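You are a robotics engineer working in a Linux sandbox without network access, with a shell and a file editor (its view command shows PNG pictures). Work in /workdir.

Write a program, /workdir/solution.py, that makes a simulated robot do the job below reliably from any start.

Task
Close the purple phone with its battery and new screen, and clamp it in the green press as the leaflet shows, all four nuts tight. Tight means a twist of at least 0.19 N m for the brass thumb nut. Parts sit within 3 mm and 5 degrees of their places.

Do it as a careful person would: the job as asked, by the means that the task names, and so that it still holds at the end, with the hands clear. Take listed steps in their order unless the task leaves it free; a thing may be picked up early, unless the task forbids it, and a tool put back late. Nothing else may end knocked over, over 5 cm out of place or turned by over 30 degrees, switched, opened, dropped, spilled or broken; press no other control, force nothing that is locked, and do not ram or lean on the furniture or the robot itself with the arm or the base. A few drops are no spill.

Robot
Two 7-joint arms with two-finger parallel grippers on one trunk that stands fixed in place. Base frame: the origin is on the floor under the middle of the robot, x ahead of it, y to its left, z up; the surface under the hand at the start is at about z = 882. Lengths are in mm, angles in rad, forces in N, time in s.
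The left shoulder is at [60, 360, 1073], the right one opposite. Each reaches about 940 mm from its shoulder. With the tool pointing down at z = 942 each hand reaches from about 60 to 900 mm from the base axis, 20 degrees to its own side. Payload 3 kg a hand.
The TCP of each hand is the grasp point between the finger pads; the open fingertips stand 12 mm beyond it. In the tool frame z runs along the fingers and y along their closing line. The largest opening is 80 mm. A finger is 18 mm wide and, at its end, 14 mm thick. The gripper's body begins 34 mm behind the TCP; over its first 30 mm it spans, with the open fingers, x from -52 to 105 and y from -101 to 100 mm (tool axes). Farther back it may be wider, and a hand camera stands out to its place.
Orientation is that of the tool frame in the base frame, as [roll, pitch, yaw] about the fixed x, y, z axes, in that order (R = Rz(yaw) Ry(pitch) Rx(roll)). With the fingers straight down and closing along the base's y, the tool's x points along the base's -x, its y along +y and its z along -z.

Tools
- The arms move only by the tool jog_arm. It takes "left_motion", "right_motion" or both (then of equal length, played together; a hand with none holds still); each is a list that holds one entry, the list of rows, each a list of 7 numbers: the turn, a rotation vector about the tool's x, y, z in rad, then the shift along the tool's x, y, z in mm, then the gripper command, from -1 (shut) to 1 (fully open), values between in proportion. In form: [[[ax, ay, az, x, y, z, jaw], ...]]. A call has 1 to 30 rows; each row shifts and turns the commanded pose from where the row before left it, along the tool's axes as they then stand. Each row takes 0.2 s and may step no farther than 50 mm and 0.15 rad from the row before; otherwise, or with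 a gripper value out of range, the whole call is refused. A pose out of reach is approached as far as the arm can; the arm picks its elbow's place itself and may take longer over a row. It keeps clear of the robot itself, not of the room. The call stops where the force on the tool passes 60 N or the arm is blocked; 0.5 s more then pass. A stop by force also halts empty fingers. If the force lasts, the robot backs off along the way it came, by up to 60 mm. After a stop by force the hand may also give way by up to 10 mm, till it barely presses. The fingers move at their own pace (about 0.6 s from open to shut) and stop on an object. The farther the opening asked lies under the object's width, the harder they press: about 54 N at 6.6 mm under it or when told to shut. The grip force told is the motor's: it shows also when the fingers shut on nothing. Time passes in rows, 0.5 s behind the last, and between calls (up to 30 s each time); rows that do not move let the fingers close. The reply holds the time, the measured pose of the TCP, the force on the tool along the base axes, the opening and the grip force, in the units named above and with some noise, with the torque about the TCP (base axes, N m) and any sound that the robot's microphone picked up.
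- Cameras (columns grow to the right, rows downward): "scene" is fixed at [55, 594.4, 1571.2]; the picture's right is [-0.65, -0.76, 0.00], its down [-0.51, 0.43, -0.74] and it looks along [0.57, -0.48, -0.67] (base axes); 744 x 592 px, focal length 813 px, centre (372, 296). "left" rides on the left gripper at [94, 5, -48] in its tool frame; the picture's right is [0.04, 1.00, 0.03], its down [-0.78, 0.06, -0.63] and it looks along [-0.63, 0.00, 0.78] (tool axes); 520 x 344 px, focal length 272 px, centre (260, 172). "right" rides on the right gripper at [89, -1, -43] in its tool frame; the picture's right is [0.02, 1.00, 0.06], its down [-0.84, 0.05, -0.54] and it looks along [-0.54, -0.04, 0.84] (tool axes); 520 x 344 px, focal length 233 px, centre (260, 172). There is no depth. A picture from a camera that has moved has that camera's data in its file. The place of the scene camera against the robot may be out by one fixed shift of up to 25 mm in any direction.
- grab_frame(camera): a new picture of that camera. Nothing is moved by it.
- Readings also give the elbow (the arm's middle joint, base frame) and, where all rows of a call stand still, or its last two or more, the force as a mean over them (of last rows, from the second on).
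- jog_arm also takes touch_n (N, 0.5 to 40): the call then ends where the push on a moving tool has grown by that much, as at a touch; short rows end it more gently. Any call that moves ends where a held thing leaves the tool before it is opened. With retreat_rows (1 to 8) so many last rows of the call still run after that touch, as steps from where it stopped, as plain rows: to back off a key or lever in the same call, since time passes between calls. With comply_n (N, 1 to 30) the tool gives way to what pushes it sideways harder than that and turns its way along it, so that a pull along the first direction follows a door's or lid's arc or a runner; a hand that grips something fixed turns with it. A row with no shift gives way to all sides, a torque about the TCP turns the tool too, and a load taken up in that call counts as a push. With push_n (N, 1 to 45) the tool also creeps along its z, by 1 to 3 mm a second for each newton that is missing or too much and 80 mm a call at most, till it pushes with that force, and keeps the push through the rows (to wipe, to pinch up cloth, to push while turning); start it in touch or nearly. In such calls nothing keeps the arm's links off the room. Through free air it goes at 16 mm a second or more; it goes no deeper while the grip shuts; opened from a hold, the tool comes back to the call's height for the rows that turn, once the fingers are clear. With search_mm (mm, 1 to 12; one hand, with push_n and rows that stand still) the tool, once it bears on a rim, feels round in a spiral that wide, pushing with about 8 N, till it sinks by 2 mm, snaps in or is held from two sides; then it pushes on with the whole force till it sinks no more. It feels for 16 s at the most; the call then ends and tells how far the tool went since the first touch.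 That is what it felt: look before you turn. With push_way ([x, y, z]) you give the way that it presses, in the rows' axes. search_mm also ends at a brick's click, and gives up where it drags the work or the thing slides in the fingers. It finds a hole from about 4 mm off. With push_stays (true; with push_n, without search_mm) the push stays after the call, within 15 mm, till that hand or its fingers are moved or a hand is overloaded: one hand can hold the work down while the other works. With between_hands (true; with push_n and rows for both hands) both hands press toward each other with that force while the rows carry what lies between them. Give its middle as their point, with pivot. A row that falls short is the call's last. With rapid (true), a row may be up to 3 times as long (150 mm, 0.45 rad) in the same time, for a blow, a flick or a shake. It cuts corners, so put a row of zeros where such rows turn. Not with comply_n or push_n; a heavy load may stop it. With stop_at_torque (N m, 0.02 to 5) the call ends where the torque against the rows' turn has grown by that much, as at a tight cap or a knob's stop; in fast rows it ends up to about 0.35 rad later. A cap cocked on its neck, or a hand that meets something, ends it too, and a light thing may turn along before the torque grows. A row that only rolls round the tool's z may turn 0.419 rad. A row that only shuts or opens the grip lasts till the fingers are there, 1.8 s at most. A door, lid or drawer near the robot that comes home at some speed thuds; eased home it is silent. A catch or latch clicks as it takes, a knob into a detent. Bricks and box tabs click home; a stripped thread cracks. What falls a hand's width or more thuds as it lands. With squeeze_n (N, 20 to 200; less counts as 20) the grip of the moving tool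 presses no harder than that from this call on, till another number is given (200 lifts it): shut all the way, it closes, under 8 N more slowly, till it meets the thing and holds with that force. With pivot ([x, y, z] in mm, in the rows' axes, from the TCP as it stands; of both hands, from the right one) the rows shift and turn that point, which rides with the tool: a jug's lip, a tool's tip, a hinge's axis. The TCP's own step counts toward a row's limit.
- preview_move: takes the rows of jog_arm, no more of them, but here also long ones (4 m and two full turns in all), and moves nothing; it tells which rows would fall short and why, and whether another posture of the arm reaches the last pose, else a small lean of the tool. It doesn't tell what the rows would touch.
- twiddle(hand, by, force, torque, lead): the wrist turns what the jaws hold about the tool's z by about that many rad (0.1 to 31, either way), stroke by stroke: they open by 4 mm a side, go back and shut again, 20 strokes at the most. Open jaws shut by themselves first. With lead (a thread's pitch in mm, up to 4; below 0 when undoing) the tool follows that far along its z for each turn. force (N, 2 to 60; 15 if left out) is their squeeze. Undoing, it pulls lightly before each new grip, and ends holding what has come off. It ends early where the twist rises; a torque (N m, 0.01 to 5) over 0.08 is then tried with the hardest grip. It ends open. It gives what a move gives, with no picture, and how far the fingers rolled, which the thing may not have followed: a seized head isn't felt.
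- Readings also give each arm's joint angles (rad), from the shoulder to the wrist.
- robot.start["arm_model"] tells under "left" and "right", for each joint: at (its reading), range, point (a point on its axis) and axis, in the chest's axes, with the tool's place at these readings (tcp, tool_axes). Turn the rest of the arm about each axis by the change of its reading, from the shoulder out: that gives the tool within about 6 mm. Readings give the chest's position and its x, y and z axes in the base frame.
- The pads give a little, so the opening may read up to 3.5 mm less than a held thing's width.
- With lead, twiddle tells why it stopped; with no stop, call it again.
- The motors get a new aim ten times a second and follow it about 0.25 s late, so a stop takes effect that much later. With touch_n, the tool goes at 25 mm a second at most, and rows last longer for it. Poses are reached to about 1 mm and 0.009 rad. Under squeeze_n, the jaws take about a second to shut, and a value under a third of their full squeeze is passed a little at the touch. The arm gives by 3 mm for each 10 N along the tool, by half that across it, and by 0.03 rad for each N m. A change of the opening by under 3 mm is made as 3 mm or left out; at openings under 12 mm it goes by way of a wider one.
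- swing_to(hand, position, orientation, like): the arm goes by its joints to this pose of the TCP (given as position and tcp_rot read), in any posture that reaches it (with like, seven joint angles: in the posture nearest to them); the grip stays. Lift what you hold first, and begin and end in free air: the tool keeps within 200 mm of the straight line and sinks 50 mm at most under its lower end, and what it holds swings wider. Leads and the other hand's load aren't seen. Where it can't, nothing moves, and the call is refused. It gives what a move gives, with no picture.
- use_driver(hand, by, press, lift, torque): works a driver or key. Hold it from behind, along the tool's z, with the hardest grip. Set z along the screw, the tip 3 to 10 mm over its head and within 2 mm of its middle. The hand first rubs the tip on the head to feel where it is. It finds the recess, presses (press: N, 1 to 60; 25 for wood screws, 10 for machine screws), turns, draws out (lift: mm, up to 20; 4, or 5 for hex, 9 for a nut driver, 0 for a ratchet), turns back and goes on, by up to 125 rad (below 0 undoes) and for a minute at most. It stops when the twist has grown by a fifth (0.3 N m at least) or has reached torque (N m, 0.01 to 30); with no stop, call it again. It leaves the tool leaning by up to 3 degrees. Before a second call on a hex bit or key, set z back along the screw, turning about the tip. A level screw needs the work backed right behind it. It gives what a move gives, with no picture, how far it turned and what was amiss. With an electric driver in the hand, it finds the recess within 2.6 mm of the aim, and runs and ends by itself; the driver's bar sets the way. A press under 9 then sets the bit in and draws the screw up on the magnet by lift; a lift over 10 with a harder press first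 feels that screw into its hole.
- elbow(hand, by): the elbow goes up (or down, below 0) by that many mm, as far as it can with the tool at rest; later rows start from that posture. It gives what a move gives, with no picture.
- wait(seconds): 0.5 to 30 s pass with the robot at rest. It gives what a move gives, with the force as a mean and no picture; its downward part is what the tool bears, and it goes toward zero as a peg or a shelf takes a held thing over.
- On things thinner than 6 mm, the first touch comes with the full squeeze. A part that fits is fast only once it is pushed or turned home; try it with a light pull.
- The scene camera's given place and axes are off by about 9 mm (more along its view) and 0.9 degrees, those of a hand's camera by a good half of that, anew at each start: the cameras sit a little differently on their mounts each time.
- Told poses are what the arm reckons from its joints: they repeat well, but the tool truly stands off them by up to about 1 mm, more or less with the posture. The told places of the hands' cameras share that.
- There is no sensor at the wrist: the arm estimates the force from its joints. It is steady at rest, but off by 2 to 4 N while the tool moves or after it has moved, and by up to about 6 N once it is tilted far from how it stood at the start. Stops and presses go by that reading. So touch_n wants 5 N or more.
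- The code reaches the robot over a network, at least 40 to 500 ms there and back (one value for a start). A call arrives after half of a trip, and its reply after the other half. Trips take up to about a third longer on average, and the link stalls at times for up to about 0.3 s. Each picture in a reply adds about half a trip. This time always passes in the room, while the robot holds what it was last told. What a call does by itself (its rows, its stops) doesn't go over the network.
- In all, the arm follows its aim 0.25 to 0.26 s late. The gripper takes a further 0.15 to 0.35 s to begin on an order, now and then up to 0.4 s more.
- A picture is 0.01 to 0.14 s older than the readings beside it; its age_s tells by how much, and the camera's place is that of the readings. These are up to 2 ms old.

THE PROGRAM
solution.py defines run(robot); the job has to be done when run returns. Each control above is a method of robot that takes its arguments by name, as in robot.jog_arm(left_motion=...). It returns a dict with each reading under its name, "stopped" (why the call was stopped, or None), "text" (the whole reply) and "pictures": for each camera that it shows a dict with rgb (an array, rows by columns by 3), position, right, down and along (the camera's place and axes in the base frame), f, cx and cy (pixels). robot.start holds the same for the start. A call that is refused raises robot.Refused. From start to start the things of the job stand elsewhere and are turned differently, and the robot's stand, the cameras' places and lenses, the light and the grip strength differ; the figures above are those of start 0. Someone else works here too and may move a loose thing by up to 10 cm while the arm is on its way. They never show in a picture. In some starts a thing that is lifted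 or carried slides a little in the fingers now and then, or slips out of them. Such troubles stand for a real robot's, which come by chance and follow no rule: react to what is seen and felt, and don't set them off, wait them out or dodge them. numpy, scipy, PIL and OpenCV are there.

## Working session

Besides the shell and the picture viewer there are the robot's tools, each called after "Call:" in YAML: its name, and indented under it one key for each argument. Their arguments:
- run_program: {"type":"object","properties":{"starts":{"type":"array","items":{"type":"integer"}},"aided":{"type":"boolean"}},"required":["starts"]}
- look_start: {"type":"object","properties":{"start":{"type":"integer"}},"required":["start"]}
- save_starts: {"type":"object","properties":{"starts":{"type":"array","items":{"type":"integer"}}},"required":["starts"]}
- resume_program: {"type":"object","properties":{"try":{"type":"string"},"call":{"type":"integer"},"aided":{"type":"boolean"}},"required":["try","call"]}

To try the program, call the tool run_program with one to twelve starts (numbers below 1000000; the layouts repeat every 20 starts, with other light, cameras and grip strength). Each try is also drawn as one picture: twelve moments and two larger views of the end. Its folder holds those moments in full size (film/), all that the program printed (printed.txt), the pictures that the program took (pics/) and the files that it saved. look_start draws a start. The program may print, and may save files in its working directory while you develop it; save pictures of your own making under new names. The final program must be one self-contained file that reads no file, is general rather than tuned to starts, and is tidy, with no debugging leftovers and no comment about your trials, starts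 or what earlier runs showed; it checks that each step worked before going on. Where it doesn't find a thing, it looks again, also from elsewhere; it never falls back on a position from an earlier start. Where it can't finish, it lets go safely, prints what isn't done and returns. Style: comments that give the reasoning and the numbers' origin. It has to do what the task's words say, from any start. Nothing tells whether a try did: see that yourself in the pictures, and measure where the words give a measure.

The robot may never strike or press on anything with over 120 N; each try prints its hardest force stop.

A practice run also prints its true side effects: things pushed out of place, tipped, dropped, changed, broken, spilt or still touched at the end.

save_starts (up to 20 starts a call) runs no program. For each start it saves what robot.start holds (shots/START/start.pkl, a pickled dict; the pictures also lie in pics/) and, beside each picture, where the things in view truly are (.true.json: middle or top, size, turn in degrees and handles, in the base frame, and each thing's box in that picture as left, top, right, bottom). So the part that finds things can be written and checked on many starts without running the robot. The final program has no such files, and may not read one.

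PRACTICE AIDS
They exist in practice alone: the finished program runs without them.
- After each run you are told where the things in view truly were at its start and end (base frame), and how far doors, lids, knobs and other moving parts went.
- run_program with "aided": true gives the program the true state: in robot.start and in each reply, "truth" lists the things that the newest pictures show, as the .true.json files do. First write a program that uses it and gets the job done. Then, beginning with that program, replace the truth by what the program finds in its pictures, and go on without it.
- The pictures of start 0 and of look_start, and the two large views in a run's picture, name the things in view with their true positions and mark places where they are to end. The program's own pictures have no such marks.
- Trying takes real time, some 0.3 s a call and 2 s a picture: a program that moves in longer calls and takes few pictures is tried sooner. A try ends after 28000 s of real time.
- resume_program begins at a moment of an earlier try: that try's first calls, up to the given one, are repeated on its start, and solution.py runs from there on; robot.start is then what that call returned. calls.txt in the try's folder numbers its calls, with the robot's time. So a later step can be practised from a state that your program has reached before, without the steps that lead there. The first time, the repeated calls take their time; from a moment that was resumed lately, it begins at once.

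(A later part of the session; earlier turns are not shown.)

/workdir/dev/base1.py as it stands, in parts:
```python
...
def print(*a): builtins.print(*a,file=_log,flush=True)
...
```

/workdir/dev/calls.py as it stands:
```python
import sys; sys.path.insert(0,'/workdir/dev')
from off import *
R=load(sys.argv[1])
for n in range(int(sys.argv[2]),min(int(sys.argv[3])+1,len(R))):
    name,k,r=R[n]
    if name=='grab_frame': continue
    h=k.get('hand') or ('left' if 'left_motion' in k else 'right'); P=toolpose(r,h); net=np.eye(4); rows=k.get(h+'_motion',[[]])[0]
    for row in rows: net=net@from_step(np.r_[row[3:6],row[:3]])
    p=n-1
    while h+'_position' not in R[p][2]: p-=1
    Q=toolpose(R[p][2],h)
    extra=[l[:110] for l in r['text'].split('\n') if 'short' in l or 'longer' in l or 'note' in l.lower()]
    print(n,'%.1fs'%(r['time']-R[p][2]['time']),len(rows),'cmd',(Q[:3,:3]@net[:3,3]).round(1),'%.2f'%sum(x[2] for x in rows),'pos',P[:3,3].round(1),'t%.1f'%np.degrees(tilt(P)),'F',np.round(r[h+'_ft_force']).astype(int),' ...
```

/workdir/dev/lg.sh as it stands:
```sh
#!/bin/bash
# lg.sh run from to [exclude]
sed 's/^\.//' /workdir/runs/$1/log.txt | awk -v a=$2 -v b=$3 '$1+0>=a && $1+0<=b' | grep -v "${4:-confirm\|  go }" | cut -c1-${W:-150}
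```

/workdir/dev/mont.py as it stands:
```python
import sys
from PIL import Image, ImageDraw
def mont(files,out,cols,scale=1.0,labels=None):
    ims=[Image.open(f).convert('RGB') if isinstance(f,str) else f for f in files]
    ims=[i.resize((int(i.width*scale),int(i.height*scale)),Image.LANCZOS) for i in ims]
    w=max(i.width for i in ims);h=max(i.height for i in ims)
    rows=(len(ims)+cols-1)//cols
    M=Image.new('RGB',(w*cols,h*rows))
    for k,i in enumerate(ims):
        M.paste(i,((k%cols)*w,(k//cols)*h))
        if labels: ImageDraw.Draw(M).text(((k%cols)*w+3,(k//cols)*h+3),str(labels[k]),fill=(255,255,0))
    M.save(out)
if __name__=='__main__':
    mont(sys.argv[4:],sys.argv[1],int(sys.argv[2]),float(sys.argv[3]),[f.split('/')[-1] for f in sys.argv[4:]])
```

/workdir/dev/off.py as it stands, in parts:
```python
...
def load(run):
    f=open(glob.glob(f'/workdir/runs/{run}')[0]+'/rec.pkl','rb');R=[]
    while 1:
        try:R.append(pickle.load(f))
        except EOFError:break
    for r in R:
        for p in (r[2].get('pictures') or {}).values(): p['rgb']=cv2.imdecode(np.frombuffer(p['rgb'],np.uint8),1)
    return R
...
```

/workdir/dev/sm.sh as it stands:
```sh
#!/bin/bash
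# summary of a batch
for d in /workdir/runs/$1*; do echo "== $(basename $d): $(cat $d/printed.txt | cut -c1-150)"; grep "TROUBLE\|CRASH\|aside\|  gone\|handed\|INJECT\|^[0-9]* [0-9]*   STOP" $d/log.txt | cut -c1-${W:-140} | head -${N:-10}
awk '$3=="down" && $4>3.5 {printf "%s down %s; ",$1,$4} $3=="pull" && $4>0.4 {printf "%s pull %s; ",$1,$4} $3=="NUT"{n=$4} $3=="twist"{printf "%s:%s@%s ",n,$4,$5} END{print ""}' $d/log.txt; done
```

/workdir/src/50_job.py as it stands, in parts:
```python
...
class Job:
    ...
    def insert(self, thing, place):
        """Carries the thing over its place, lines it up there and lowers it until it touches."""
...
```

```bash
cd /workdir && python dev/calls.py 019_start135 442 451 | cut -c1-190; python dev/calls.py 019_start122 406 440 | cut -c1-150; cat dev/last.py dev/nuts.py; rm -f tmp/a.png; python dev/last.py 019_start135:455:460
```

```text
442 6.4s 28 cmd [-125.9   43.1   -4.8] -3.36 pos [382.   46.1 973.3] t0.6 F [-1  0 -1] Tz 0.01 w 33.0 
444 2.9s 9 cmd [ -0.3   0.7 -35.4] 0.00 pos [381.6  47.2 937.9] t0.6 F [0 2 1] Tz 0.1 w 33.0 
445 1.3s 1 cmd [-0.  0. -0.] -0.00 pos [381.8  47.2 937.6] t0.1 F [1 1 1] Tz 0.11 w 23.1 
446 7.2s 30 cmd [ 0.   0.  -0.2] 1.18 pos [381.7  46.9 937.4] t0.1 F [-2  0  1] Tz 0.29 w 23.1 
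447 8.4s 26 cmd [ 0.   0.  -0.2] 1.02 pos [383.1  46.9 937.2] t0.3 F [-2  2  1] Tz -0.09 w 23.1 
448 1.3s 3 cmd [ 0.  0. -0.] 0.07 pos [383.3  47.2 937.2] t0.3 F [1 4 1] Tz 0.63 w 23.1 
449 1.4s 1 cmd [0. 0. 0.] -0.00 pos [383.4  47.1 937.1] t0.3 F [-1  3  1] Tz 0.02 w 33.3 
450 1.1s 2 cmd [-0.1 -0.  39.9] -0.00 pos [382.9  47.3 977.2] t0.3 F [-2  2  3] Tz -0.07 w 33.3 
451 4.1s 17 cmd [  98.8 -118.9   -4.3] -1.91 pos [481.5 -71.5 973. ] t0.4 F [-3  1  1] Tz 0.0 w 33.3 
406 0.9s 2 cmd [ 0.   0.  36.5] 0.00 pos [659.1 190.4 975.4] t0.2 F [ 0 -2 -1] Tz -0.19 w 34.3 
407 5.4s 24 cmd [-139.6   14.9   -1.8] -3.10 pos [519.5 206.3 972.8] t0.3 F [-2  0  1] Tz -0.19 w 34.3 
409 2.3s 8 cmd [ -0.    0.8 -34.7] 0.00 pos [519.5 207.3 938.4] t0.4 F [0 0 1] Tz -0.14 w 34.3 
410 1.0s 1 cmd [-0. -0. -0.] 0.00 pos [519.9 207.  938.4] t0.3 F [ 2 -1  0] Tz -0.17 w 24.5 
411 8.9s 30 cmd [-0.   0.  -0.2] 1.18 pos [519.7 205.8 938.1] t0.2 F [ 0 -3  1] Tz -0.18 w 24.5 
412 8.2s 26 cmd [ 0.   0.  -0.2] 1.02 pos [518.6 206.9 937.8] t0.1 F [-3 -3  3] Tz 0.04 w 24.5 
413 1.0s 1 cmd [0. 0. 0.] 0.00 pos [519.7 207.3 937.8] t0.1 F [0 0 2] Tz -0.08 w 34.3 
414 1.0s 2 cmd [-0.   0.1 37. ] 0.00 pos [519.6 207.  975.3] t0.1 F [-1 -1  1] Tz -0.01 w 34.3 
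415 3.9s 17 cmd [130.7 -98.1  -1.9] -2.13 pos [649.7 109.  972.9] t0.5 F [-1 -1  1] Tz -0.04 w 34.3 
417 2.6s 9 cmd [ -0.1  -0.2 -35. ] 0.00 pos [650.2 109.7 938.1] t0.1 F [-1 -1  1] Tz -0.11 w 34.3 
418 1.1s 1 cmd [ 0.  0. -0.] -0.00 pos [650.5 109.5 938.3] t0.0 F [ 0 -1  2] Tz -0.08 w 24.5 
419 6.6s 30 cmd [ 0.  -0.  -0.2] 1.18 pos [650.  107.4 938. ] t0.0 F [-3 -4  3] Tz -0.03 w 24.5 
420 5.8s 26 cmd [-0.  -0.  -0.2] 1.02 pos [649.  108.  937.9] t0.1 F [-6 -2  2] Tz 0.06 w 24.5 
421 1.4s 1 cmd [-0.  0.  0.] 0.00 pos [649.  108.1 937.9] t0.1 F [ 0 -1  1] Tz 0.04 w 34.3 
422 1.0s 2 cmd [ 0.1  0.1 37.3] -0.00 pos [650.2 109.  975.6] t0.1 F [-1 -2  0] Tz -0.03 w 34.3 
423 3.9s 17 cmd [-139.8   14.6   -2.3] -2.12 pos [509.9 123.3 973.5] t0.3 F [-1 -1  2] Tz -0.06 w 34.3 
425 2.5s 9 cmd [  1.2   2.7 -35.6] 0.00 pos [511.3 126.4 938.1] t0.3 F [0 0 1] Tz -0.04 w 34.3 
426 1.0s 1 cmd [-0.  0.  0.] -0.00 pos [511.4 126.  938.3] t0.5 F [-1 -2 -1] Tz -0.11 w 24.5 
427 6.6s 30 cmd [ 0.   0.  -0.2] 1.18 pos [510.5 125.  937.9] t0.4 F [-3 -4  1] Tz -0.05 w 24.5 
428 5.8s 26 cmd [ 0.   0.  -0.2] 1.02 pos [509.6 125.8 937.7] t0.3 F [-7 -3  2] Tz 0.03 w 24.5 
429 1.6s 1 cmd [-0. -0. -0.] -0.00 pos [509.6 125.8 937.7] t0.3 F [-1 -1  2] Tz 0.02 w 34.3 
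430 0.9s 2 cmd [-0.1  0.1 37.4] -0.00 pos [511.1 126.5 975.9] t0.3 F [0 0 1] Tz -0.06 w 34.3 
431 4.4s 19 cmd [148.4  68.7  -1.9] -2.40 pos [659.7 194.2 974.1] t0.5 F [-2 -1 -1] Tz -0.04 w 34.3 
433 2.5s 9 cmd [  1.3   0.5 -35.7] 0.00 pos [661.  195.3 938.8] t0.5 F [-1 -1  0] Tz -0.01 w 34.3 
434 1.2s 1 cmd [-0. -0. -0.] 0.00 pos [661.  195.3 938.8] t0.1 F [ 0 -2  1] Tz -0.06 w 24.5 
435 6.6s 30 cmd [ 0.   0.  -0.2] 1.18 pos [660.7 194.4 938.6] t0.1 F [-4 -4  1] Tz -0.09 w 24.5 
436 6.1s 26 cmd [ 0.   0.  -0.2] 1.02 pos [659.6 194.  938.1] t0.1 F [-4 -3  1] Tz 0.06 w 24.5 
437 1.6s 1 cmd [0. 0. 0.] 0.00 pos [659.7 194.1 938.1] t0.1 F [0 0 0] Tz 0.03 w 34.3 
438 1.0s 2 cmd [-0.   0.1 36.9] 0.00 pos [660.7 194.8 975.4] t0.1 F [ 0 -1 -1] Tz 0.02 w 34.3 
439 3.0s 12 cmd [-139.5   14.7   -2.4] -1.53 pos [521.2 209.4 973.5] t0.6 F [0 0 1] Tz -0.02 w 34.3 
import sys; sys.path.insert(0,'/workdir/dev')
from off import *
ims=[]
for a in sys.argv[1:]:
    run,*ns=a.split(':'); R=load(run); P=[n for n,r in enumerate(R) if r[0]=='grab_frame']
    for n in map(int,ns):
        n=P[n] if n<0 else min(P,key=lambda p:abs(p-n))
        ims.append(Image.fromarray(list(R[n][2]['pictures'].values())[0]['rgb']).rotate(180))
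mont(ims,'/workdir/tmp/a.png',2 if len(ims)<5 else 3,1.4 if len(ims)<5 else .95)
from off import *
import functools
load=functools.cache(load); snapshots=functools.cache(snapshots)
def shot_at(run,n):
    R=load(run);S=snapshots(run);side,p=list(R[n][2]['pictures'].items())[0]
    es=[(e,x) for e in S for x in e['shots'] if list(R[x[0]][2]['pictures'])[0]==side and e['n']>37]
    e,x=min(es,key=lambda ex:abs(ex[1][0]-n)+1000*(ex[1][0]<37))
    bias=x[2]@np.linalg.inv(toolpose_before(R,x[0],side))
    eye=Eye();eye.error,eye.grey=x[4],x[5]
    k=n
    while side+'_position' not in R[k][2]: k-=1
    return Shot(p,eye,bias@toolpose(R[k][2],side),R[k][2][side+'_gripper_width'],bias)
def toolpose_before(R,n,side):
    while side+'_position' not in R[n][2]: n-=1
    return toolpose(R[n][2],side)
def scene_at(run,n,near):
    R=load(run);S=snapshots(run);e=min(S,key=lambda e:abs(e['n']-n));sc,th,_=restore(R,e,True)
    sc.things=[t for t in sc.things if t.model.symmetry or np.linalg.norm(t.pose[:2,3]-near[:2])>18];return sc
def true_at(run,n,near,name='nut'):
    R=load(run)
    return min((t for t in R[n][2]['truth'] if t['name'].endswith(name)),key=lambda t:np.linalg.norm(np.subtract(t['centre'][:2],near[:2])))
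def crop(sh,c,size=240,r=26,sc=None,th=None):
    p=sh.pixels(np.array(c,float));h=r*sh.focal/inward(sh.camera,c)[2]
    im=Image.fromarray(np.clip(sh.rgb*150,0,255).astype(np.uint8)).transform((size,size),Image.EXTENT,(p[0]+.5-h,p[1]+.5-h,p[0]+.5+h,p[1]+.5+h),Image.BICUBIC)
    if th:
        d=ImageDraw.Draw(im);l,a,m=sc._match_edges(th,sh,2)
        for q,e in zip((sh.pixels(outward(th.pose,l))-p+h)*size/2/h,m): d.rectangle([q[0]-1,q[1]-1,q[0]+1,q[1]+1],fill=(0,255,0) if abs(e)<.5 else (255,255,0) if abs(e)<1 else (255,0,255))
    return im.rotate(180)
```

View /workdir/tmp/a.png

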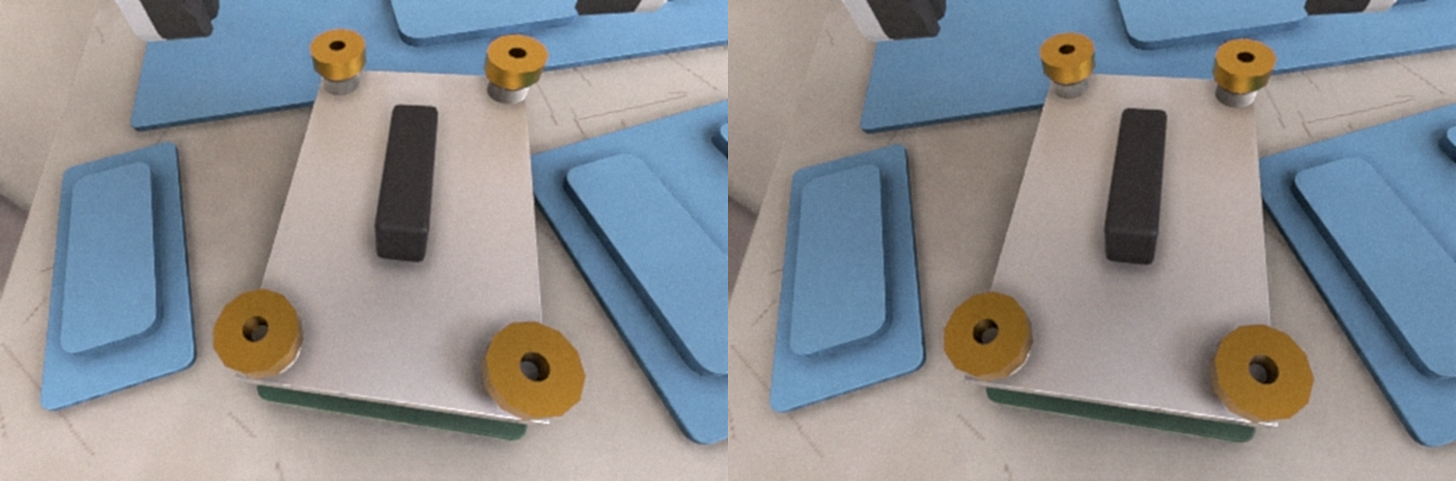

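```bash
cd /workdir && python - <<'E'
import sys; sys.path.insert(0,'dev')
from off import *
R=load('019_start135')
for n in range(444,450):
    name,k,r=R[n]
    print(n,{a:b for a,b in k.items() if 'motion' not in a},r['stopped'],[ (t['centre'][:2],t['yaw']) for t in r['truth'] if t['name'].endswith('press')], r.get('left_ft_torque'), r.get('right_ft_torque'))
print(R[447][2]['text'][:1500])
E
cat src/20_models.py
```

```text
444 {'touch_n': 10} None [([431.0, -13.0], -19.0)] [-0.26, 0.16, 0.07] [-0.12, 0.16, 0.1]
445 {'squeeze_n': 200} None [([431.0, -13.0], -19.0)] [-0.26, 0.16, 0.07] [-0.06, 0.13, 0.11]
446 {'stop_at_torque': 0.4} None [([431.0, -13.0], -19.0)] [-0.24, 0.15, 0.07] [-0.1, -0.07, 0.29]
447 {'stop_at_torque': 0.4} stopped in row 26 (right hand): the torque grew by the amount asked; the commanded pose is now the measured one [([424.0, -19.0], -27.0)] [-0.18, 0.14, 0.08] [-0.2, -0.08, -0.09]
448 {} None [([424.0, -19.0], -28.0)] [-0.19, 0.11, 0.08] [-0.14, -0.01, 0.63]
449 {} None [([424.0, -19.0], -28.0)] [-0.2, 0.12, 0.06] [-0.27, -0.07, 0.02]
time: 875.1
left_position: [380.0, 380.1, 1193.0]
left_tcp_rot: [3.142, 0.002, 3.138]
left_ft_force: [0.9, 0.8, -1.4]
left_ft_torque: [-0.18, 0.14, 0.08]
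left_gripper_width: 79.9
left_finger_force: 0.1
left_joint angles: [-0.024, -0.761, -0.028, 2.438, -0.017, 1.463, -0.045]
left_elbow: [-97.9, 358.1, 1359.0]
right_position: [383.1, 46.9, 937.2]
right_tcp_rot: [-3.14, 0.005, -2.089]
right_ft_force: [-1.7, 2.5, 1.0]
right_ft_torque: [-0.2, -0.08, -0.09]
right_gripper_width: 23.1
right_finger_force: 60.8
right_joint angles: [0.927, 0.106, -0.026, 2.318, 0.002, 0.712, -0.154]
right_elbow: [130.9, -269.2, 1379.0]
right joints allow a turn about the tool's z of: [2.269, -3.491]
chest position: [-0.2, -0.2, 1073.0]
chest axes: [[1.0, 0.0, 0.0], [0.0, 1.0, 0.0], [0.0, 0.0, 1.0]]
stops so far: 1, the hardest at 77 N
stopped in row 26 (right hand): the torque grew by the amount asked; the commanded pose is now the measured one
# ------------------------------------------------------------------ models
# Sizes were measured in calibrated close views and are those of a kit whose
# press is 176 mm long; all parts of a kit share one scale, found at run time.
# A model's origin is the middle of its underside, x runs along its length.

# Which way the colour (red, green, blue) changes when an edge is crossed inward.
ANY, DARKER, LIGHTER = (0, 0, 0), (-1, -1, -1), (1, 0.7, 0.4)
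REDDER, YELLOWER, BRASSIER = (1, -0.5, -0.5), (1, 0.5, -0.3), (0.8, 0.1, -0.7)
BLUER, GREENER, PURPLER = (0, 0.6, 1), (0, 1, 0), (0.3, -1, 0.7)


def outline(length, width, corner):
    """Points and outward normals round a rectangle with round corners (or a circle)."""
    points, normals = [], []
    spacing = np.clip(max(length, width) / 16, 1.0, 2.5)  # small marks are sharp, and so count for more
    half = np.array([length / 2 - corner, width / 2 - corner, 0])
    for quarter in range(4):
        normal, along = turn(z=quarter * np.pi / 2)[:3, :2].T
        side = 2 * abs(along @ half)
        count = int(side / spacing)
        for place in (np.arange(count) - (count - 1) / 2) * spacing:
            points.append(normal * (half + corner) + along * place)
            normals.append(normal)
        count = int(np.ceil(min(corner, 3 + 0.4 * corner)))
        for angle in (np.arange(count) + 0.5) * np.pi / 2 / max(count, 1):
            radial = normal * np.cos(angle) + along * np.sin(angle)
            points.append((normal + along) * half + radial * corner)
            normals.append(radial)
    return np.array(points), np.array(normals)


class Model:
    """A thing's solids (which hide and obstruct), edges (to measure it) and colours (to find it)."""

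    def __init__(self, name, length, width, height, symmetry):
        self.name, self.length, self.width, self.height = name, length, width, height
        self.symmetry = symmetry  # the turn after which it looks the same; 0 if it is round
        self.solids, self.patches = [], []
        self.edges = np.zeros((0, 15))

    def _add_edges(self, points, tangents, faces, least, bevel, tint):
        """An edge shows where the normal of its sight plane is within acos(least) of `faces`."""
        columns = [points, tangents, faces, [least], [bevel], unit(np.array(tint, float)), [len(self.solids) - 1]]
        rows = np.hstack([np.broadcast_to(c, (len(points), np.shape(c)[-1])) for c in columns])
        self.edges = np.vstack([self.edges, rows])

    def block(self, x, y, length, width, low, high, corner=0.0, bevel=0.0, tint=ANY, rims=(-1, 1)):
        """An upright block, seen by its silhouette; `rims` tells which of its lower and upper rim show."""
        middle = np.array([x, y, (low + high) / 2])
        half = np.array([length, width, high - low]) / 2
        self.solids.append((middle, half, corner))
        points, normals = outline(length, width, corner)
        heights = np.outer(np.arange(1.5 + bevel - half[2], half[2] - 1 - bevel, 2.0), UP)
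        for way in (1, -1):
            for rim in rims:
                axis = middle + points - normals * bevel + UP * rim * (half[2] - bevel)
                self._add_edges(axis, way * np.cross(UP, normals), unit(normals + rim * UP), 0.707, bevel, tint)
            for signs in np.array([[1, 1, 0], [1, -1, 0], [-1, 1, 0], [-1, -1, 0]]):
                self._add_edges(middle + signs * (half - corner) + heights, way * UP, unit(signs), 0.707, corner, tint)

    def mark(self, x, y, length, width, height, corner=0.0, tint=ANY, sunk=False):
        """The border of a flat patch or of a hole, at height 0 on the underside. Of a sunk one the far side shows."""
        points, normals = outline(length, width, corner)
        faces, least = (unit(normals + UP), 0.6) if sunk else (normals, 0.15)
        self._add_edges(points + [x, y, height], np.cross(UP if height else -UP, normals), faces, least, 0, tint)

    def paint(self, colour, weight, x, y, length, width, height, corner=0.0, band=None):
        """A patch (or a band inside its border) that has this colour, or lacks it if the weight is negative."""
        grid = (np.outer(np.arange(1, 3000), [0.754878, 0.569840]) % 1 - 0.5) * [length, width]  # an even scatter
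        depth = -rounded_distance(grid, np.array([length, width]) / 2, corner)
        grid = grid[(depth > 0) & (depth < (band or np.inf))][:100]
        self.patches.append((colour, weight, np.c_[grid + [x, y], np.full(len(grid), height)]))


def rounded_distance(points, half, corner):
    """Signed distance in the plane from a rectangle with round corners."""
    beyond = np.abs(points) - half + corner
    return np.linalg.norm(np.maximum(beyond, 0), axis=-1) + np.minimum(beyond.max(-1), 0) - corner


MAT, PEDESTAL = 5.0, 12.0  # the small parts lie on a mat, each flat one on a pedestal of its own
BASE_TOP, GUIDE_TOP, STUD_TOP = 14.0, 35.0, 59.2
STUDS = np.array([[-72.0, 43.0], [72.0, -43.0], [-72.0, -43.0], [72.0, 43.0]])  # crosswise
BAY_MIDDLE, BAY_FLOOR = 10.5, 2.8  # the battery's bay in the phone
HANDLE_WIDTH, HANDLE_TOP = 19.8, 34.0


def press_model():
    model = Model("press", 176, 112, BASE_TOP, 2 * np.pi)
    model.block(0, 0, 175.8, 111.5, 0, BASE_TOP, corner=6.2, bevel=1.0, tint=DARKER, rims=(1,))
    model.mark(79.55, 0, 11.4, 48.4, 13.8, tint=YELLOWER)
    for x, y in STUDS:
        model.block(np.sign(x) * 68.54, np.sign(y) * 26.04, 4.24, 16.2, BASE_TOP, 33, tint=LIGHTER, rims=(-1,))
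        model.block(np.sign(x) * 62.56, np.sign(y) * 32.02, 16.2, 4.24, BASE_TOP, 33, tint=LIGHTER, rims=(-1,))
        model.block(x, y, 7.45, 7.45, 26, 44, corner=3.72, rims=())
        model.block(x, y, 8, 8, 44, STUD_TOP, corner=4, bevel=1.2, rims=(1,))
    model.paint("green", 0.5, 0, 0, 174, 110, BASE_TOP, band=18)
    model.paint("green", -0.5, 0, 0, 204, 140, BASE_TOP, band=8)
    model.paint("green", 0.2, 0, 0, 100, 60, BASE_TOP)
    model.paint("yellow", 0.3, 79.5, 0, 9, 30, BASE_TOP)
    return model


def pad_model():
    model = Model("pad", 132, 59, 6, np.pi)
    model.block(0, 0, 132.3, 59.2, 0, 6, corner=4.9, bevel=1.0, tint=REDDER)
    model.paint("red", 1, 0, 0, 132, 59, 6)
    model.paint("red", -0.8, 0, 0, 150, 77, 6, band=6)
    return model


def phone_model():
    model = Model("phone", 132, 59, 7.6, 2 * np.pi)
    model.block(0, 0, 132.25, 59.25, 0.4, 7.6, corner=5.4, bevel=0.2, tint=PURPLER)
    model.mark(0, 0, 129.25, 56.05, 7.6, corner=3.7, tint=DARKER, sunk=True)  # inside of the rim
    model.mark(-43.05, 0, 40.75, 53.7, 4.8, corner=2, tint=BLUER, sunk=True)  # the two boards
    model.mark(53.85, 0, 19.35, 53.7, 5.8, corner=2, tint=GREENER, sunk=True)
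    model.mark(-41.05, 7.0, 22.05, 30.25, 6.15, tint=LIGHTER)  # the shield on the blue board
    model.paint("purple", 0.25, 0, 0, 132, 59, 8, band=2)
    model.paint("dark", 0.3, BAY_MIDDLE, 0, 62, 50, 5)
    model.paint("green", 0.3, 54, 0, 18, 52, 5)
    model.paint("pale", 0.15, -41.8, 7.3, 21, 29, 6)
    return model


def battery_model():
    model = Model("battery", 62, 50, 4, 2 * np.pi)
    model.block(0, 0, 62, 50.4, 0, 4, corner=2.3, bevel=1.0, rims=(1,))  # its sides mirror the ground: no lower rim
    model.mark(14.65, -15.1, 22.7, 10.0, 4.0, tint=LIGHTER)  # the bar code
    model.mark(-26.85, 0, 7.1, 47.7, 4.0, tint=DARKER)  # the black strip and the gold contact on it
    model.mark(-27.05, 13.95, 5.5, 12.4, 4.2, tint=YELLOWER)
    model.paint("pale", 0.3, 4, 0, 52, 48, 4)
    model.paint("dark", 0.35, -26.5, -8, 6, 30, 4)
    model.paint("yellow", 0.35, -26.5, 13.9, 5, 12, 4)
    model.paint("yellow", -0.5, -26.5, 13.9, 19, 26, 4, band=4)
    model.paint("dark", -0.5, 4, 0, 50, 46, 4)
    return model


def screen_model():
    model = Model("screen", 131.6, 58.4, 3, 2 * np.pi)
    model.block(0, 0, 131.65, 58.4, 0, 3, corner=4.9, bevel=0.4, tint=DARKER, rims=(1,))
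    model.mark(58.05, 18.1, 12.5, 12.6, 3, tint=BLUER)  # the tab
    model.mark(-62.55, 0, 2.5, 16.6, 3.1, tint=LIGHTER)  # the earpiece
    model.paint("dark", 0.45, 0, 0, 130, 57, 2.4)
    model.paint("dark", -0.4, 0, 0, 148, 75, 2.4, band=5)
    model.paint("blue", 0.3, 57.7, 18.6, 11, 11, 2.4)
    model.paint("dark", 0.25, 57.7, -10, 14, 36, 2.4)
    model.paint("blue", -0.5, -8, 0, 112, 55, 2.4)
    return model


def plate_model():
    model = Model("pressure plate", 168, 108, 8, np.pi)
    model.block(0, 0, 168.1, 108.2, 0.3, 7.7, corner=1.3, bevel=0.3)
    for x, y in STUDS:
        model.mark(x, y, 9.5, 9.5, 7.7, corner=4.75)
    model.block(0, 0, 63.5, HANDLE_WIDTH, 7.7, HANDLE_TOP, corner=3.2, bevel=3.2, tint=DARKER)
    model.paint("pale", 0.5, 0, 0, 166, 106, 8, band=22)
    model.paint("pale", -0.15, 0, 0, 186, 126, 8, band=7)
    model.paint("dark", 0.25, 0, 0, 58, 18, HANDLE_TOP)
    model.paint("dark", 0.25, 0, 0, 58, 18, 10)
    return model


def spacer_model():
    model = Model("spacer", 20, 20, 8, 0)
    model.block(0, 0, 20.2, 20.2, 0, 8, corner=10.1, tint=LIGHTER)
    model.mark(0, 0, 8.7, 8.7, 8, corner=4.35, tint=DARKER)
    model.paint("white", 1.9, 0, 0, 19, 19, 8, corner=9.5, band=4.5)  # the weights sum to 0: only contrast counts
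    model.paint("white", -0.7, 0, 0, 6, 6, 8, corner=3)
    model.paint("white", -1.2, 0, 0, 35, 35, 5, corner=17.5, band=4)
    return model


def nut_model():
    model = Model("nut", 27.6, 27.6, 14, 0)  # twelve-sided: 28 over the corners, 27 over the flats
    model.block(0, 0, 15.5, 15.5, 0, 4.5, corner=7.75, rims=(-1,))  # the collar
    model.mark(0, 0, 8.2, 8.2, 0, corner=4.1, tint=DARKER)
    model.block(0, 0, 27.4, 27.4, 4.5, 14, corner=13.7, tint=BRASSIER)
    model.mark(0, 0, 8.2, 8.2, 14, corner=4.1, tint=DARKER)
    model.paint("yellow", 1, 0, 0, 26, 26, 14, corner=13, band=8)
    model.paint("yellow", -1, 0, 0, 48, 48, 9, corner=24, band=4)
    return model


def pedestal_model(part):
    """Its origin is on its top, where the part lay."""
    model = Model("pedestal", part.length, part.width, PEDESTAL, np.pi)
    model.block(0, 0, 0.85 * part.length, 0.8 * part.width, -PEDESTAL, 0)
    return model


PRESS, PAD, PHONE, BATTERY = press_model(), pad_model(), phone_model(), battery_model()
SCREEN, PLATE, SPACER, NUT = screen_model(), plate_model(), spacer_model(), nut_model()
KIT = {PRESS: 1, PAD: 2, PHONE: 1, SCREEN: 1, PLATE: 1, BATTERY: 1, NUT: 4, SPACER: 4}
PEDESTALS = {part: pedestal_model(part) for part in (PAD, PHONE, BATTERY, SCREEN, PLATE)}


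class Thing:
    """One part, with the pose in which it was last seen."""

    def __init__(self, model, pose):
        self.model, self.pose = model, pose
        self.loose = True  # neither in a hand nor in the press
        self.grasp, self.span = None, None  # the tool's pose in its frame, and its size between the fingers
        self.turned = 0.0  # how far a nut has been screwed on
```

```bash
cd /workdir && cat > dev/tq.py <<'E'
import sys; sys.path.insert(0,'/workdir/dev')
import glob,pickle,numpy as np,os
def load(d):
    f=open(d+'/rec.pkl','rb');R=[]
    while 1:
        try:R.append(pickle.load(f))
        except EOFError:return R
for d in sorted(sum((glob.glob('/workdir/runs/'+a+'*') for a in sys.argv[1:]),[])):
    if not os.path.exists(d+'/rec.pkl'): continue
    R=load(d);out=[];base=None;P=None;P0=None
    for n,(name,k,r) in enumerate(R):
        p=[np.r_[t['centre'][:2],t['yaw']] for t in r.get('truth') or [] if t['name'].endswith('press')]
        Q=P;P=p[0] if p else P
        if P0 is None: P0=P
        if name!='jog_arm': continue
        h='left' if 'left_motion' in k else 'right'
        T=r[h+'_ft_torque'][2]
        if k.get('squeeze_n'): base=T
        if 'stop_at_torque' in k and r['stopped'] and n+2<len(R):
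            held=R[n+1][2].get(h+'_ft_torque',[0,0,0])[2]-R[n+2][2].get(h+'_ft_torque',[0,0,0])[2]
            pre=R[n-1][2][h+'_ft_torque'][2]-base
            out.append('%s%.2f%s%s'%('R' if k['stop_at_torque']>.5 else '',held,'(pre%.2f)'%pre if pre>.1 else '','[%d]'%(P[2]-Q[2]) if P is not None and abs(P[2]-Q[2])>=1 else ''))
    if out: print(os.path.basename(d),'' if P is None else P-P0,' '.join(out))
E
python dev/tq.py 01 | cut -c1-200
```

```text
012_start0 [ 0. -1. -1.] -0.14 0.02 0.29 0.24 0.32 0.15 0.15 0.24 0.33 0.38 0.17 0.48 0.25 0.25 0.30 0.24 0.42 0.25 0.45 0.20 0.23 0.25 0.32 0.34 0.26 0.45 0.25 0.34 0.36 0.23 0.28 0.39 0.59 0.42
013_start101 [-2.  1. -2.] R0.79 R0.46 R0.49 R0.46 R0.67[-1] R0.61 R0.44 R0.39 R0.82[-2] R0.68
013_start104 [-3.  0.  1.] R0.53[-1] R0.45 R0.47 R0.36 R0.92[-1] R0.36 R0.39
013_start111 [  58.  127. -124.] R0.01 R0.71[-79] R0.04 R0.81[-1] R0.73[-1]
013_start113 [ 0. -4.  1.] R0.45 R-0.01[-1] R0.62 R0.65 R0.61 R0.70[-1] R0.52[-4] R0.00[-2]
013_start116 [ 0. -2. -1.] R0.69 R0.62 R0.31 R0.76 R0.85
014_start102 [2. 1. 0.] 0.21 0.36 0.24 0.53 0.32 0.35 0.56 0.32 0.38
014_start109 [-1.  0.  1.] 0.26 0.26 0.42(pre0.24) 0.08 0.48 0.35 0.21 0.40 0.68 0.40 0.74
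016_start108 [-2.  0.  0.] 0.25 0.39 0.58 0.51 0.36 0.47
016_start118 [-3. -3. -1.] 0.02 0.37 0.39 0.45 0.47 0.37 0.66
019_start120 [ 0.  9. -4.] 0.09 0.40 0.08 0.74 0.28 0.14 0.27[-1] 0.65[-1] 0.65 0.49[-1]
019_start122 [ 8. 15. -1.] 0.16 0.17 0.52 0.40 0.42 0.54[-1] 0.39
019_start126 [-3.  1.  0.] 0.30 0.50 0.63[-1] 0.08(pre0.13) 0.68 0.67 0.29(pre0.11) 1.10 0.67 0.67 0.49
019_start127 [13. 31. 19.] R1.06[-7]
019_start129 [-2. -1. -1.] 0.25 0.12 0.37(pre0.30)[-1] 0.44 0.57 0.42 0.50
019_start130 [ 1. -1.  0.] 0.41[1] 0.50 0.55 -0.13 0.52 0.32 0.16 0.51 0.68 0.41
019_start132 [3. 3. 0.] 0.35 0.50 0.33 0.42 0.43
019_start134 [ 0.  1. -1.] 0.32 0.39 0.57 0.38 0.41 0.48 0.49
019_start135 [-6. -7. -9.] 0.61(pre0.18)[-8]
019_start137 [-4. -1. -2.] 0.70 0.42 0.47 0.24 0.83[-1] 0.50
```

```bash
cd /workdir && N=0 dev/sm.sh 019 | cut -c1-330; N=0 dev/sm.sh 012 | cut -c1-600;  N=0 dev/sm.sh 014 | cut -c1-400
```

```text
bash: dev/sm.sh: Permission denied
bash: dev/sm.sh: Permission denied
bash: dev/sm.sh: Permission denied
```

```bash
cd /workdir && ls -l dev/*.sh; N=0 bash dev/sm.sh 019 | cut -c1-330; N=0 bash dev/sm.sh 012 | cut -c1-600;  N=0 bash dev/sm.sh 014 | cut -c1-400
```

```text
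-rwxr-xr-x 1 agent agent 177 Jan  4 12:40 dev/lg.sh
-rw-r--r-- 1 agent agent 446 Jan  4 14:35 dev/sm.sh
== 019_start120: The phone is closed and clamped, all four nuts are tight.
0:0.09@5.94 1:0.40@5.75 3:0.08@5.82 0:0.74@5.95 1:0.28@5.80 2:0.14@5.96 3:0.27@5.87 1:0.65@5.85 2:0.65@5.97 3:0.49@5.91 
== 019_start122: The phone is closed and clamped, all four nuts are tight.
3:0.16@5.96 0:0.17@6.00 1:0.52@6.00 2:0.40@6.04 3:0.42@5.97 0:0.54@6.03 1:0.39@6.03 
== 019_start126: The phone is closed and clamped, all four nuts are tight.
234 pull 1.70; 1:0.30@4.82 0:0.50@4.94 1:0.63@4.86 3:0.08@5.19 0:0.68@4.95 1:0.67@4.87 2:0.29@5.50 3:1.10@5.19 0:0.67@4.96 1:0.67@4.88 2:0.49@5.51 
== 019_start127: Not done, the phone is not clamped: the left arm did not get where it was sent (it fell short).

== 019_start129: The phone is closed and clamped, all four nuts are tight.
0:0.25@5.07 1:0.12@4.95 2:0.37@5.14 3:0.44@5.00 0:0.57@5.16 1:0.42@5.02 2:0.50@5.15 
== 019_start130: The phone is closed and clamped, all four nuts are tight.
184 down 13.30; 274 pull 1.60; 302 pull 1.40; 1:0.41@5.95 0:0.50@5.95 1:0.55@5.96 2:-0.13@6.09 3:0.52@5.96 0:0.32@5.96 1:0.16@5.97 2:0.51@6.13 0:0.68@5.97 1:0.41@5.99 
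== 019_start132: The phone is closed and clamped, all four nuts are tight.
260 pull 1.70; 266 down 5.05; 270 down 5.28; 274 down 5.42; 314 pull 1.80; 322 pull 1.40; 0:0.35@5.67 1:0.50@5.66 2:0.33@5.68 3:0.42@5.68 2:0.43@5.69 
== 019_start134: The phone is closed and clamped, all four nuts are tight.
297 pull 1.70; 1:0.32@5.19 0:0.39@5.24 1:0.57@5.23 2:0.38@5.35 3:0.41@5.26 0:0.48@5.25 1:0.49@5.27 
== 019_start135: Not done, the phone is not clamped: a nut is not to be seen on its stud.
0:0.61@5.25 
== 019_start137: The phone is closed and clamped, all four nuts are tight.
0:0.70@4.61 1:0.42@4.64 2:0.47@4.56 3:0.24@4.63 0:0.83@4.62 3:0.50@4.67 
== 012_start0: 
:0.11@TRUE :-0.09@TRUE :0.02@TRUE :0.02@TRUE :0.24@TRUE :0.29@TRUE :0.24@TRUE :0.32@TRUE :0.15@TRUE :0.15@TRUE :0.24@TRUE :0.33@TRUE :0.38@TRUE :0.03@TRUE :0.08@TRUE :0.17@TRUE :0.48@TRUE :-0.02@TRUE :0.25@TRUE :0.25@TRUE :0.33@TRUE :0.30@TRUE :0.24@TRUE :0.42@TRUE :0.25@TRUE :0.18@TRUE :0.45@TRUE :0.20@TRUE :0.23@TRUE :0.25@TRUE :0.32@TRUE :0.30@TRUE :0.34@TRUE :0.26@TRUE :0.20@TRUE :0.45@TRUE :0.25@TRUE :0.34@TRUE :0.23@TRUE :0.36@TRUE :0.23@TRUE :0.43@TRUE :0.28@TRUE :0.39@TRUE :0.59@TRUE :0.42@TRUE 
== 012_start18: Not done: the pad could not be put in

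== 014_start102: The phone is closed and clamped, all four nuts are tight.
46 down 4.38; 50 down 11.58; 54 down 11.20; 242 down 15.13; 0:0.21@6.25 1:0.36@6.18 3:0.24@6.14 0:0.53@6.26 1:0.32@6.22 2:0.35@6.34 3:0.56@6.15 1:0.32@6.29 1:0.38@6.30 
== 014_start109: The phone is closed and clamped, all four nuts are tight.
0:0.26@5.06 1:0.26@4.99 2:0.42@5.15 3:0.08@4.92 0:0.48@5.07 1:0.35@5.01 3:0.21@4.95 3:0.40@5.05 0:0.68@5.11 1:0.40@5.02 2:0.74@5.16 
== 014_start118: Not done, the phone is not clamped: a spacer could not be put in: the right arm did not get where it was sent (it fell short).
```

```bash
cd /workdir && chmod +x dev/sm.sh; for r in 012_start0 014_start102 014_start109 019_start120 019_start122 019_start126 019_start129 019_start130 019_start134 019_start137; do echo == $r; awk '$3=="NUT"{n=$4} $3=="twist"{printf "%s:%s(%s) ",n,$4,$(NF-1)} END{print ""}' runs/$r/log.txt; done; python dev/calls.py 019_start130 560 600 | cut -c1-120 | grep -v "w 3[0-9].* *$" | head -0; grep -n "twist" runs/019_start130/log.txt | cut -d: -f2 | cut -c1-40
```

```text
== 012_start0
:0.11(h-167) :-0.09(h-47) :0.02(h141) :0.02(h42) :0.24(h145) :0.29(h139) :0.24(h124) :0.32(h115) :0.15(h-124) :0.15(h-141) :0.24(h171) :0.33(h129) :0.38(h117) :0.03(h154) :0.08(h-72) :0.17(h-156) :0.48(h176) :-0.02(h-116) :0.25(h167) :0.25(h160) :0.33(h144) :0.30(h140) :0.24(h139) :0.42(h135) :0.25(h119) :0.18(h118) :0.45(h118) :0.20(h93) :0.23(h76) :0.25(h70) :0.32(h63) :0.30(h58) :0.34(h54) :0.26(h52) :0.20(h46) :0.45(h176) :0.25(h134) :0.34(h115) :0.23(h107) :0.36(h104) :0.23(h121) :0.43(h121) :0.28(h38) :0.39(h34) :0.59(h176) :0.42(h102) 
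== 014_start102
0:0.21(h99) 1:0.36(h-151) 3:0.24(h-84) 0:0.53(h98) 1:0.32(h-162) 2:0.35(h148) 3:0.56(h-86) 1:0.32(h173) 1:0.38(h168) 
== 014_start109
0:0.26(h24) 1:0.26(h-135) 2:0.42(h72) 3:0.08(h77) 0:0.48(h21) 1:0.35(h-142) 3:0.21(h67) 3:0.40(h33) 0:0.68(h7) 1:0.40(h-147) 2:0.74(h71) 
== 019_start120
0:0.09(h-20) 1:0.40(h96) 3:0.08(h-10) 0:0.74(h-23) 1:0.28(h79) 2:0.14(h144) 3:0.27(h-30) 1:0.65(h59) 2:0.65(h140) 3:0.49(h-43) 
== 019_start122
3:0.16(h-62) 0:0.17(h-168) 1:0.52(h5) 2:0.40(h120) 3:0.42(h-68) 0:0.54(h178) 1:0.39(h-5) 
== 019_start126
1:0.30(h-83) 0:0.50(h94) 1:0.63(h-96) 3:0.08(h-106) 0:0.68(h90) 1:0.67(h-98) 2:0.29(h64) 3:1.10(h-109) 0:0.67(h86) 1:0.67(h-102) 2:0.49(h60) 
== 019_start129
0:0.25(h109) 1:0.12(h-121) 2:0.37(h-16) 3:0.44(h50) 0:0.57(h79) 1:0.42(h-147) 2:0.50(h-18) 
== 019_start130
1:0.41(h-169) 0:0.50(h7) 1:0.55(h-173) 2:-0.13(h172) 3:0.52(h62) 0:0.32(h4) 1:0.16(h-176) 2:0.51(h158) 0:0.68(h1) 1:0.41(h179) 
== 019_start134
1:0.32(h162) 0:0.39(h96) 1:0.57(h147) 2:0.38(h-178) 3:0.41(h-82) 0:0.48(h92) 1:0.49(h132) 
== 019_start137
0:0.70(h81) 1:0.42(h161) 2:0.47(h-45) 3:0.24(h-54) 0:0.83(h79) 3:0.50(h-68) 
522 1072   twist 0.41 5.95 TRUE 442 85 9
546 1132   twist 0.50 5.95 TRUE 302 166 
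554 1142   twist 0.55 5.96 TRUE 442 85 9
562 1159   twist -0.13 6.09 TRUE 303 83 
570 1170   twist 0.52 5.96 TRUE 441 168 
578 1180   twist 0.32 5.96 TRUE 302 166 
586 1191   twist 0.16 5.97 TRUE 442 85 9
594 1203   twist 0.51 6.13 TRUE 303 83 9
602 1213   twist 0.68 5.97 TRUE 302 166 
610 1223   twist 0.41 5.99 TRUE 442 85 9
```

```bash
cd /workdir && W=170 dev/lg.sh 019_start135 128 160 | cut -c1-170; python dev/calls.py 019_start135 134 153 | cut -c1-130
```

```text
128 202   down 0.16 [-0.1 1.0 -0.2 3.1 1.2 -2.0] [-1.2 1.2 3.4] 18.50
132 207   press True 0.69 [0.2 -0.2 0.0 0.0 0.0 -0.1] <429.9 -12.5 873.7 h-18.7 t0.2> TRUE 430 -12 873 h-19 t0
132 207   inspect 0.96 [0.94 0.94] [-0.2 0.6 0.2 -2.0 -0.4 2.4] TRUE 430 -11 907 h161 t0
132 207 ADD spacer
134 209   grasp <552.7 12.3 892.7 h30.0 t20.1> clear 6.74 room 62.51 merit 4.54
136 213   lies [0.9, 0.98] <548.7 10.2 877.9 h0.0 t0.0> TRUE 549 11 878 h-105 t0
137 216   short 0.58 [-0.4 -0.5 -0.6 -2.0 -2.6 2.7] [-0.5 -0.6 0.2]
138 218   gripped 17.20 18.51 36.20
141 229   STOP stopped in row 13 (right hand): the force on the tool changed by as much as was asked; the commanded pose now lies on the row's line, as far along as 
141 229   aside <378.5 -213.4 900.8 h-18.7 t19.9> 0.02 TRUE 579 -31 878 h172 t0
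145 233   press True 0.82 [-0.2 0.1 0.0 -0.0 -0.0 -0.1] <429.8 -12.3 873.7 h-18.7 t0.2> TRUE 430 -12 873 h-19 t0
145 233 ADD spacer
147 236   grasp <373.9 -211.1 898.6 h-18.7 t0.0> clear 0.92 room 230.62 merit 5.92
149 238   lies [0.93, 0.9] <373.7 -211.3 885.9 h-18.7 t0.0> TRUE 373 -210 885 h-154 t0
150 241   short -0.33 [-0.0 0.2 0.3 4.4 -0.8 0.7] [-1.4 1.3 1.9]
151 242   STOP stopped in row 1 (right hand): the force on the tool passed its limit at 77 N (the readings are from after the stop); the commanded pose is now the me
151 242   gripped 17.80 18.51 19.50
153 249 TROUBLE the spacer is not between the fingers
156 252   press True 0.79 [0.0 0.2 0.0 -0.0 -0.0 -0.0] <429.8 -12.2 873.7 h-18.7 t0.2> TRUE 430 -12 873 h-19 t0
156 252   inspect 0.31 [0.05 0.75] [-2.2 -1.1 -0.4 0.0 -0.0 0.0] TRUE 579 -31 878 h172 t0
158 254   press True 0.82 [0.0 -0.0 0.0 0.0 0.0 2.0] <429.8 -12.2 873.7 h-18.6 t0.2> TRUE 430 -12 873 h-19 t0
158 254   inspect 0.27 [0.30 0.86] [-1.3 1.3 0.5 0.0 -0.0 0.0] TRUE 579 -31 878 h172 t0
158 254 ADD spacer
160 257   found spacer <374.2 -216.6 879.1 h-0.0 t0.0> TRUE 373 -211 885 h-154 t0
135 4.0s 13 cmd [ 18.    5.8 -78.9] -0.83 pos [565.3  20.  928. ] t19.8 F [0 0 1] Tz -0.11 w 26.7 
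137 3.0s 9 cmd [-11.6  -6.7 -35.7] -0.00 pos [554.5  13.1 892.7] t19.8 F [ 0 -1  0] Tz -0.04 w 26.7 
138 1.5s 1 cmd [-0. -0.  0.] 0.00 pos [554.3  13.3 892.9] t19.8 F [0 0 0] Tz -0.05 w 17.2 
139 1.3s 3 cmd [-0. -0. 10.] 0.00 pos [554.   13.4 902. ] t19.8 F [-1  0  1] Tz -0.07 w 17.2 
140 6.3s 28 cmd [-174.9 -225.    17.3] 0.80 pos [ 379.7 -211.6  920.6] t19.9 F [-2  2  0] Tz 0.02 w 17.2 
141 3.3s 17 cmd [ -0.2  -0.4 -32.4] -0.00 pos [ 379.1 -212.1  900.1] t19.9 F [-2  2  0] Tz -0.01 w 17.2 
142 1.4s 1 cmd [-0.  0.  0.] 0.00 pos [ 379.1 -212.1  900.1] t19.9 F [-2  2  0] Tz 0.0 w 26.4 
143 1.3s 3 cmd [ 0.   0.1 76.9] 0.00 pos [ 378.8 -212.1  977.2] t19.8 F [-1  2 -2] Tz -0.08 w 26.4 
144 2.1s 6 cmd [ 41.6 204.3  31.4] -0.00 pos [ 420.6   -6.8 1008.4] t0.2 F [ 0  0 -1] Tz 0.04 w 79.9 
146 2.5s 6 cmd [ -51.1 -201.3    6.6] 0.00 pos [ 368.7 -208.1 1016.1] t0.4 F [-1  1 -1] Tz 0.09 w 79.9 
148 2.1s 4 cmd [  6.2  -1.4 -80.2] 0.00 pos [ 375.8 -210.3  935.7] t0.2 F [-2  3 -1] Tz 0.05 w 44.9 
150 2.7s 8 cmd [ -0.8   0.1 -37.5] -0.00 pos [ 374.8 -209.7  897.9] t0.2 F [-1  1  2] Tz 0.0 w 26.7 
151 1.3s 1 cmd [ 0. -0.  0.] 0.00 pos [ 374.5 -209.8  899. ] t0.2 F [-2  1  4] Tz 0.01 w 17.8 
152 1.8s 3 cmd [-0. -0. 10.] -0.00 pos [ 374.6 -209.7  908.7] t0.2 F [-1  1  0] Tz 0.0 w 0.0 
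153 5.0s 21 cmd [  6.1 257.7  69. ] -0.00 pos [380.9  47.8 977.6] t0.3 F [0 1 1] Tz 0.02 w 0.0 
```

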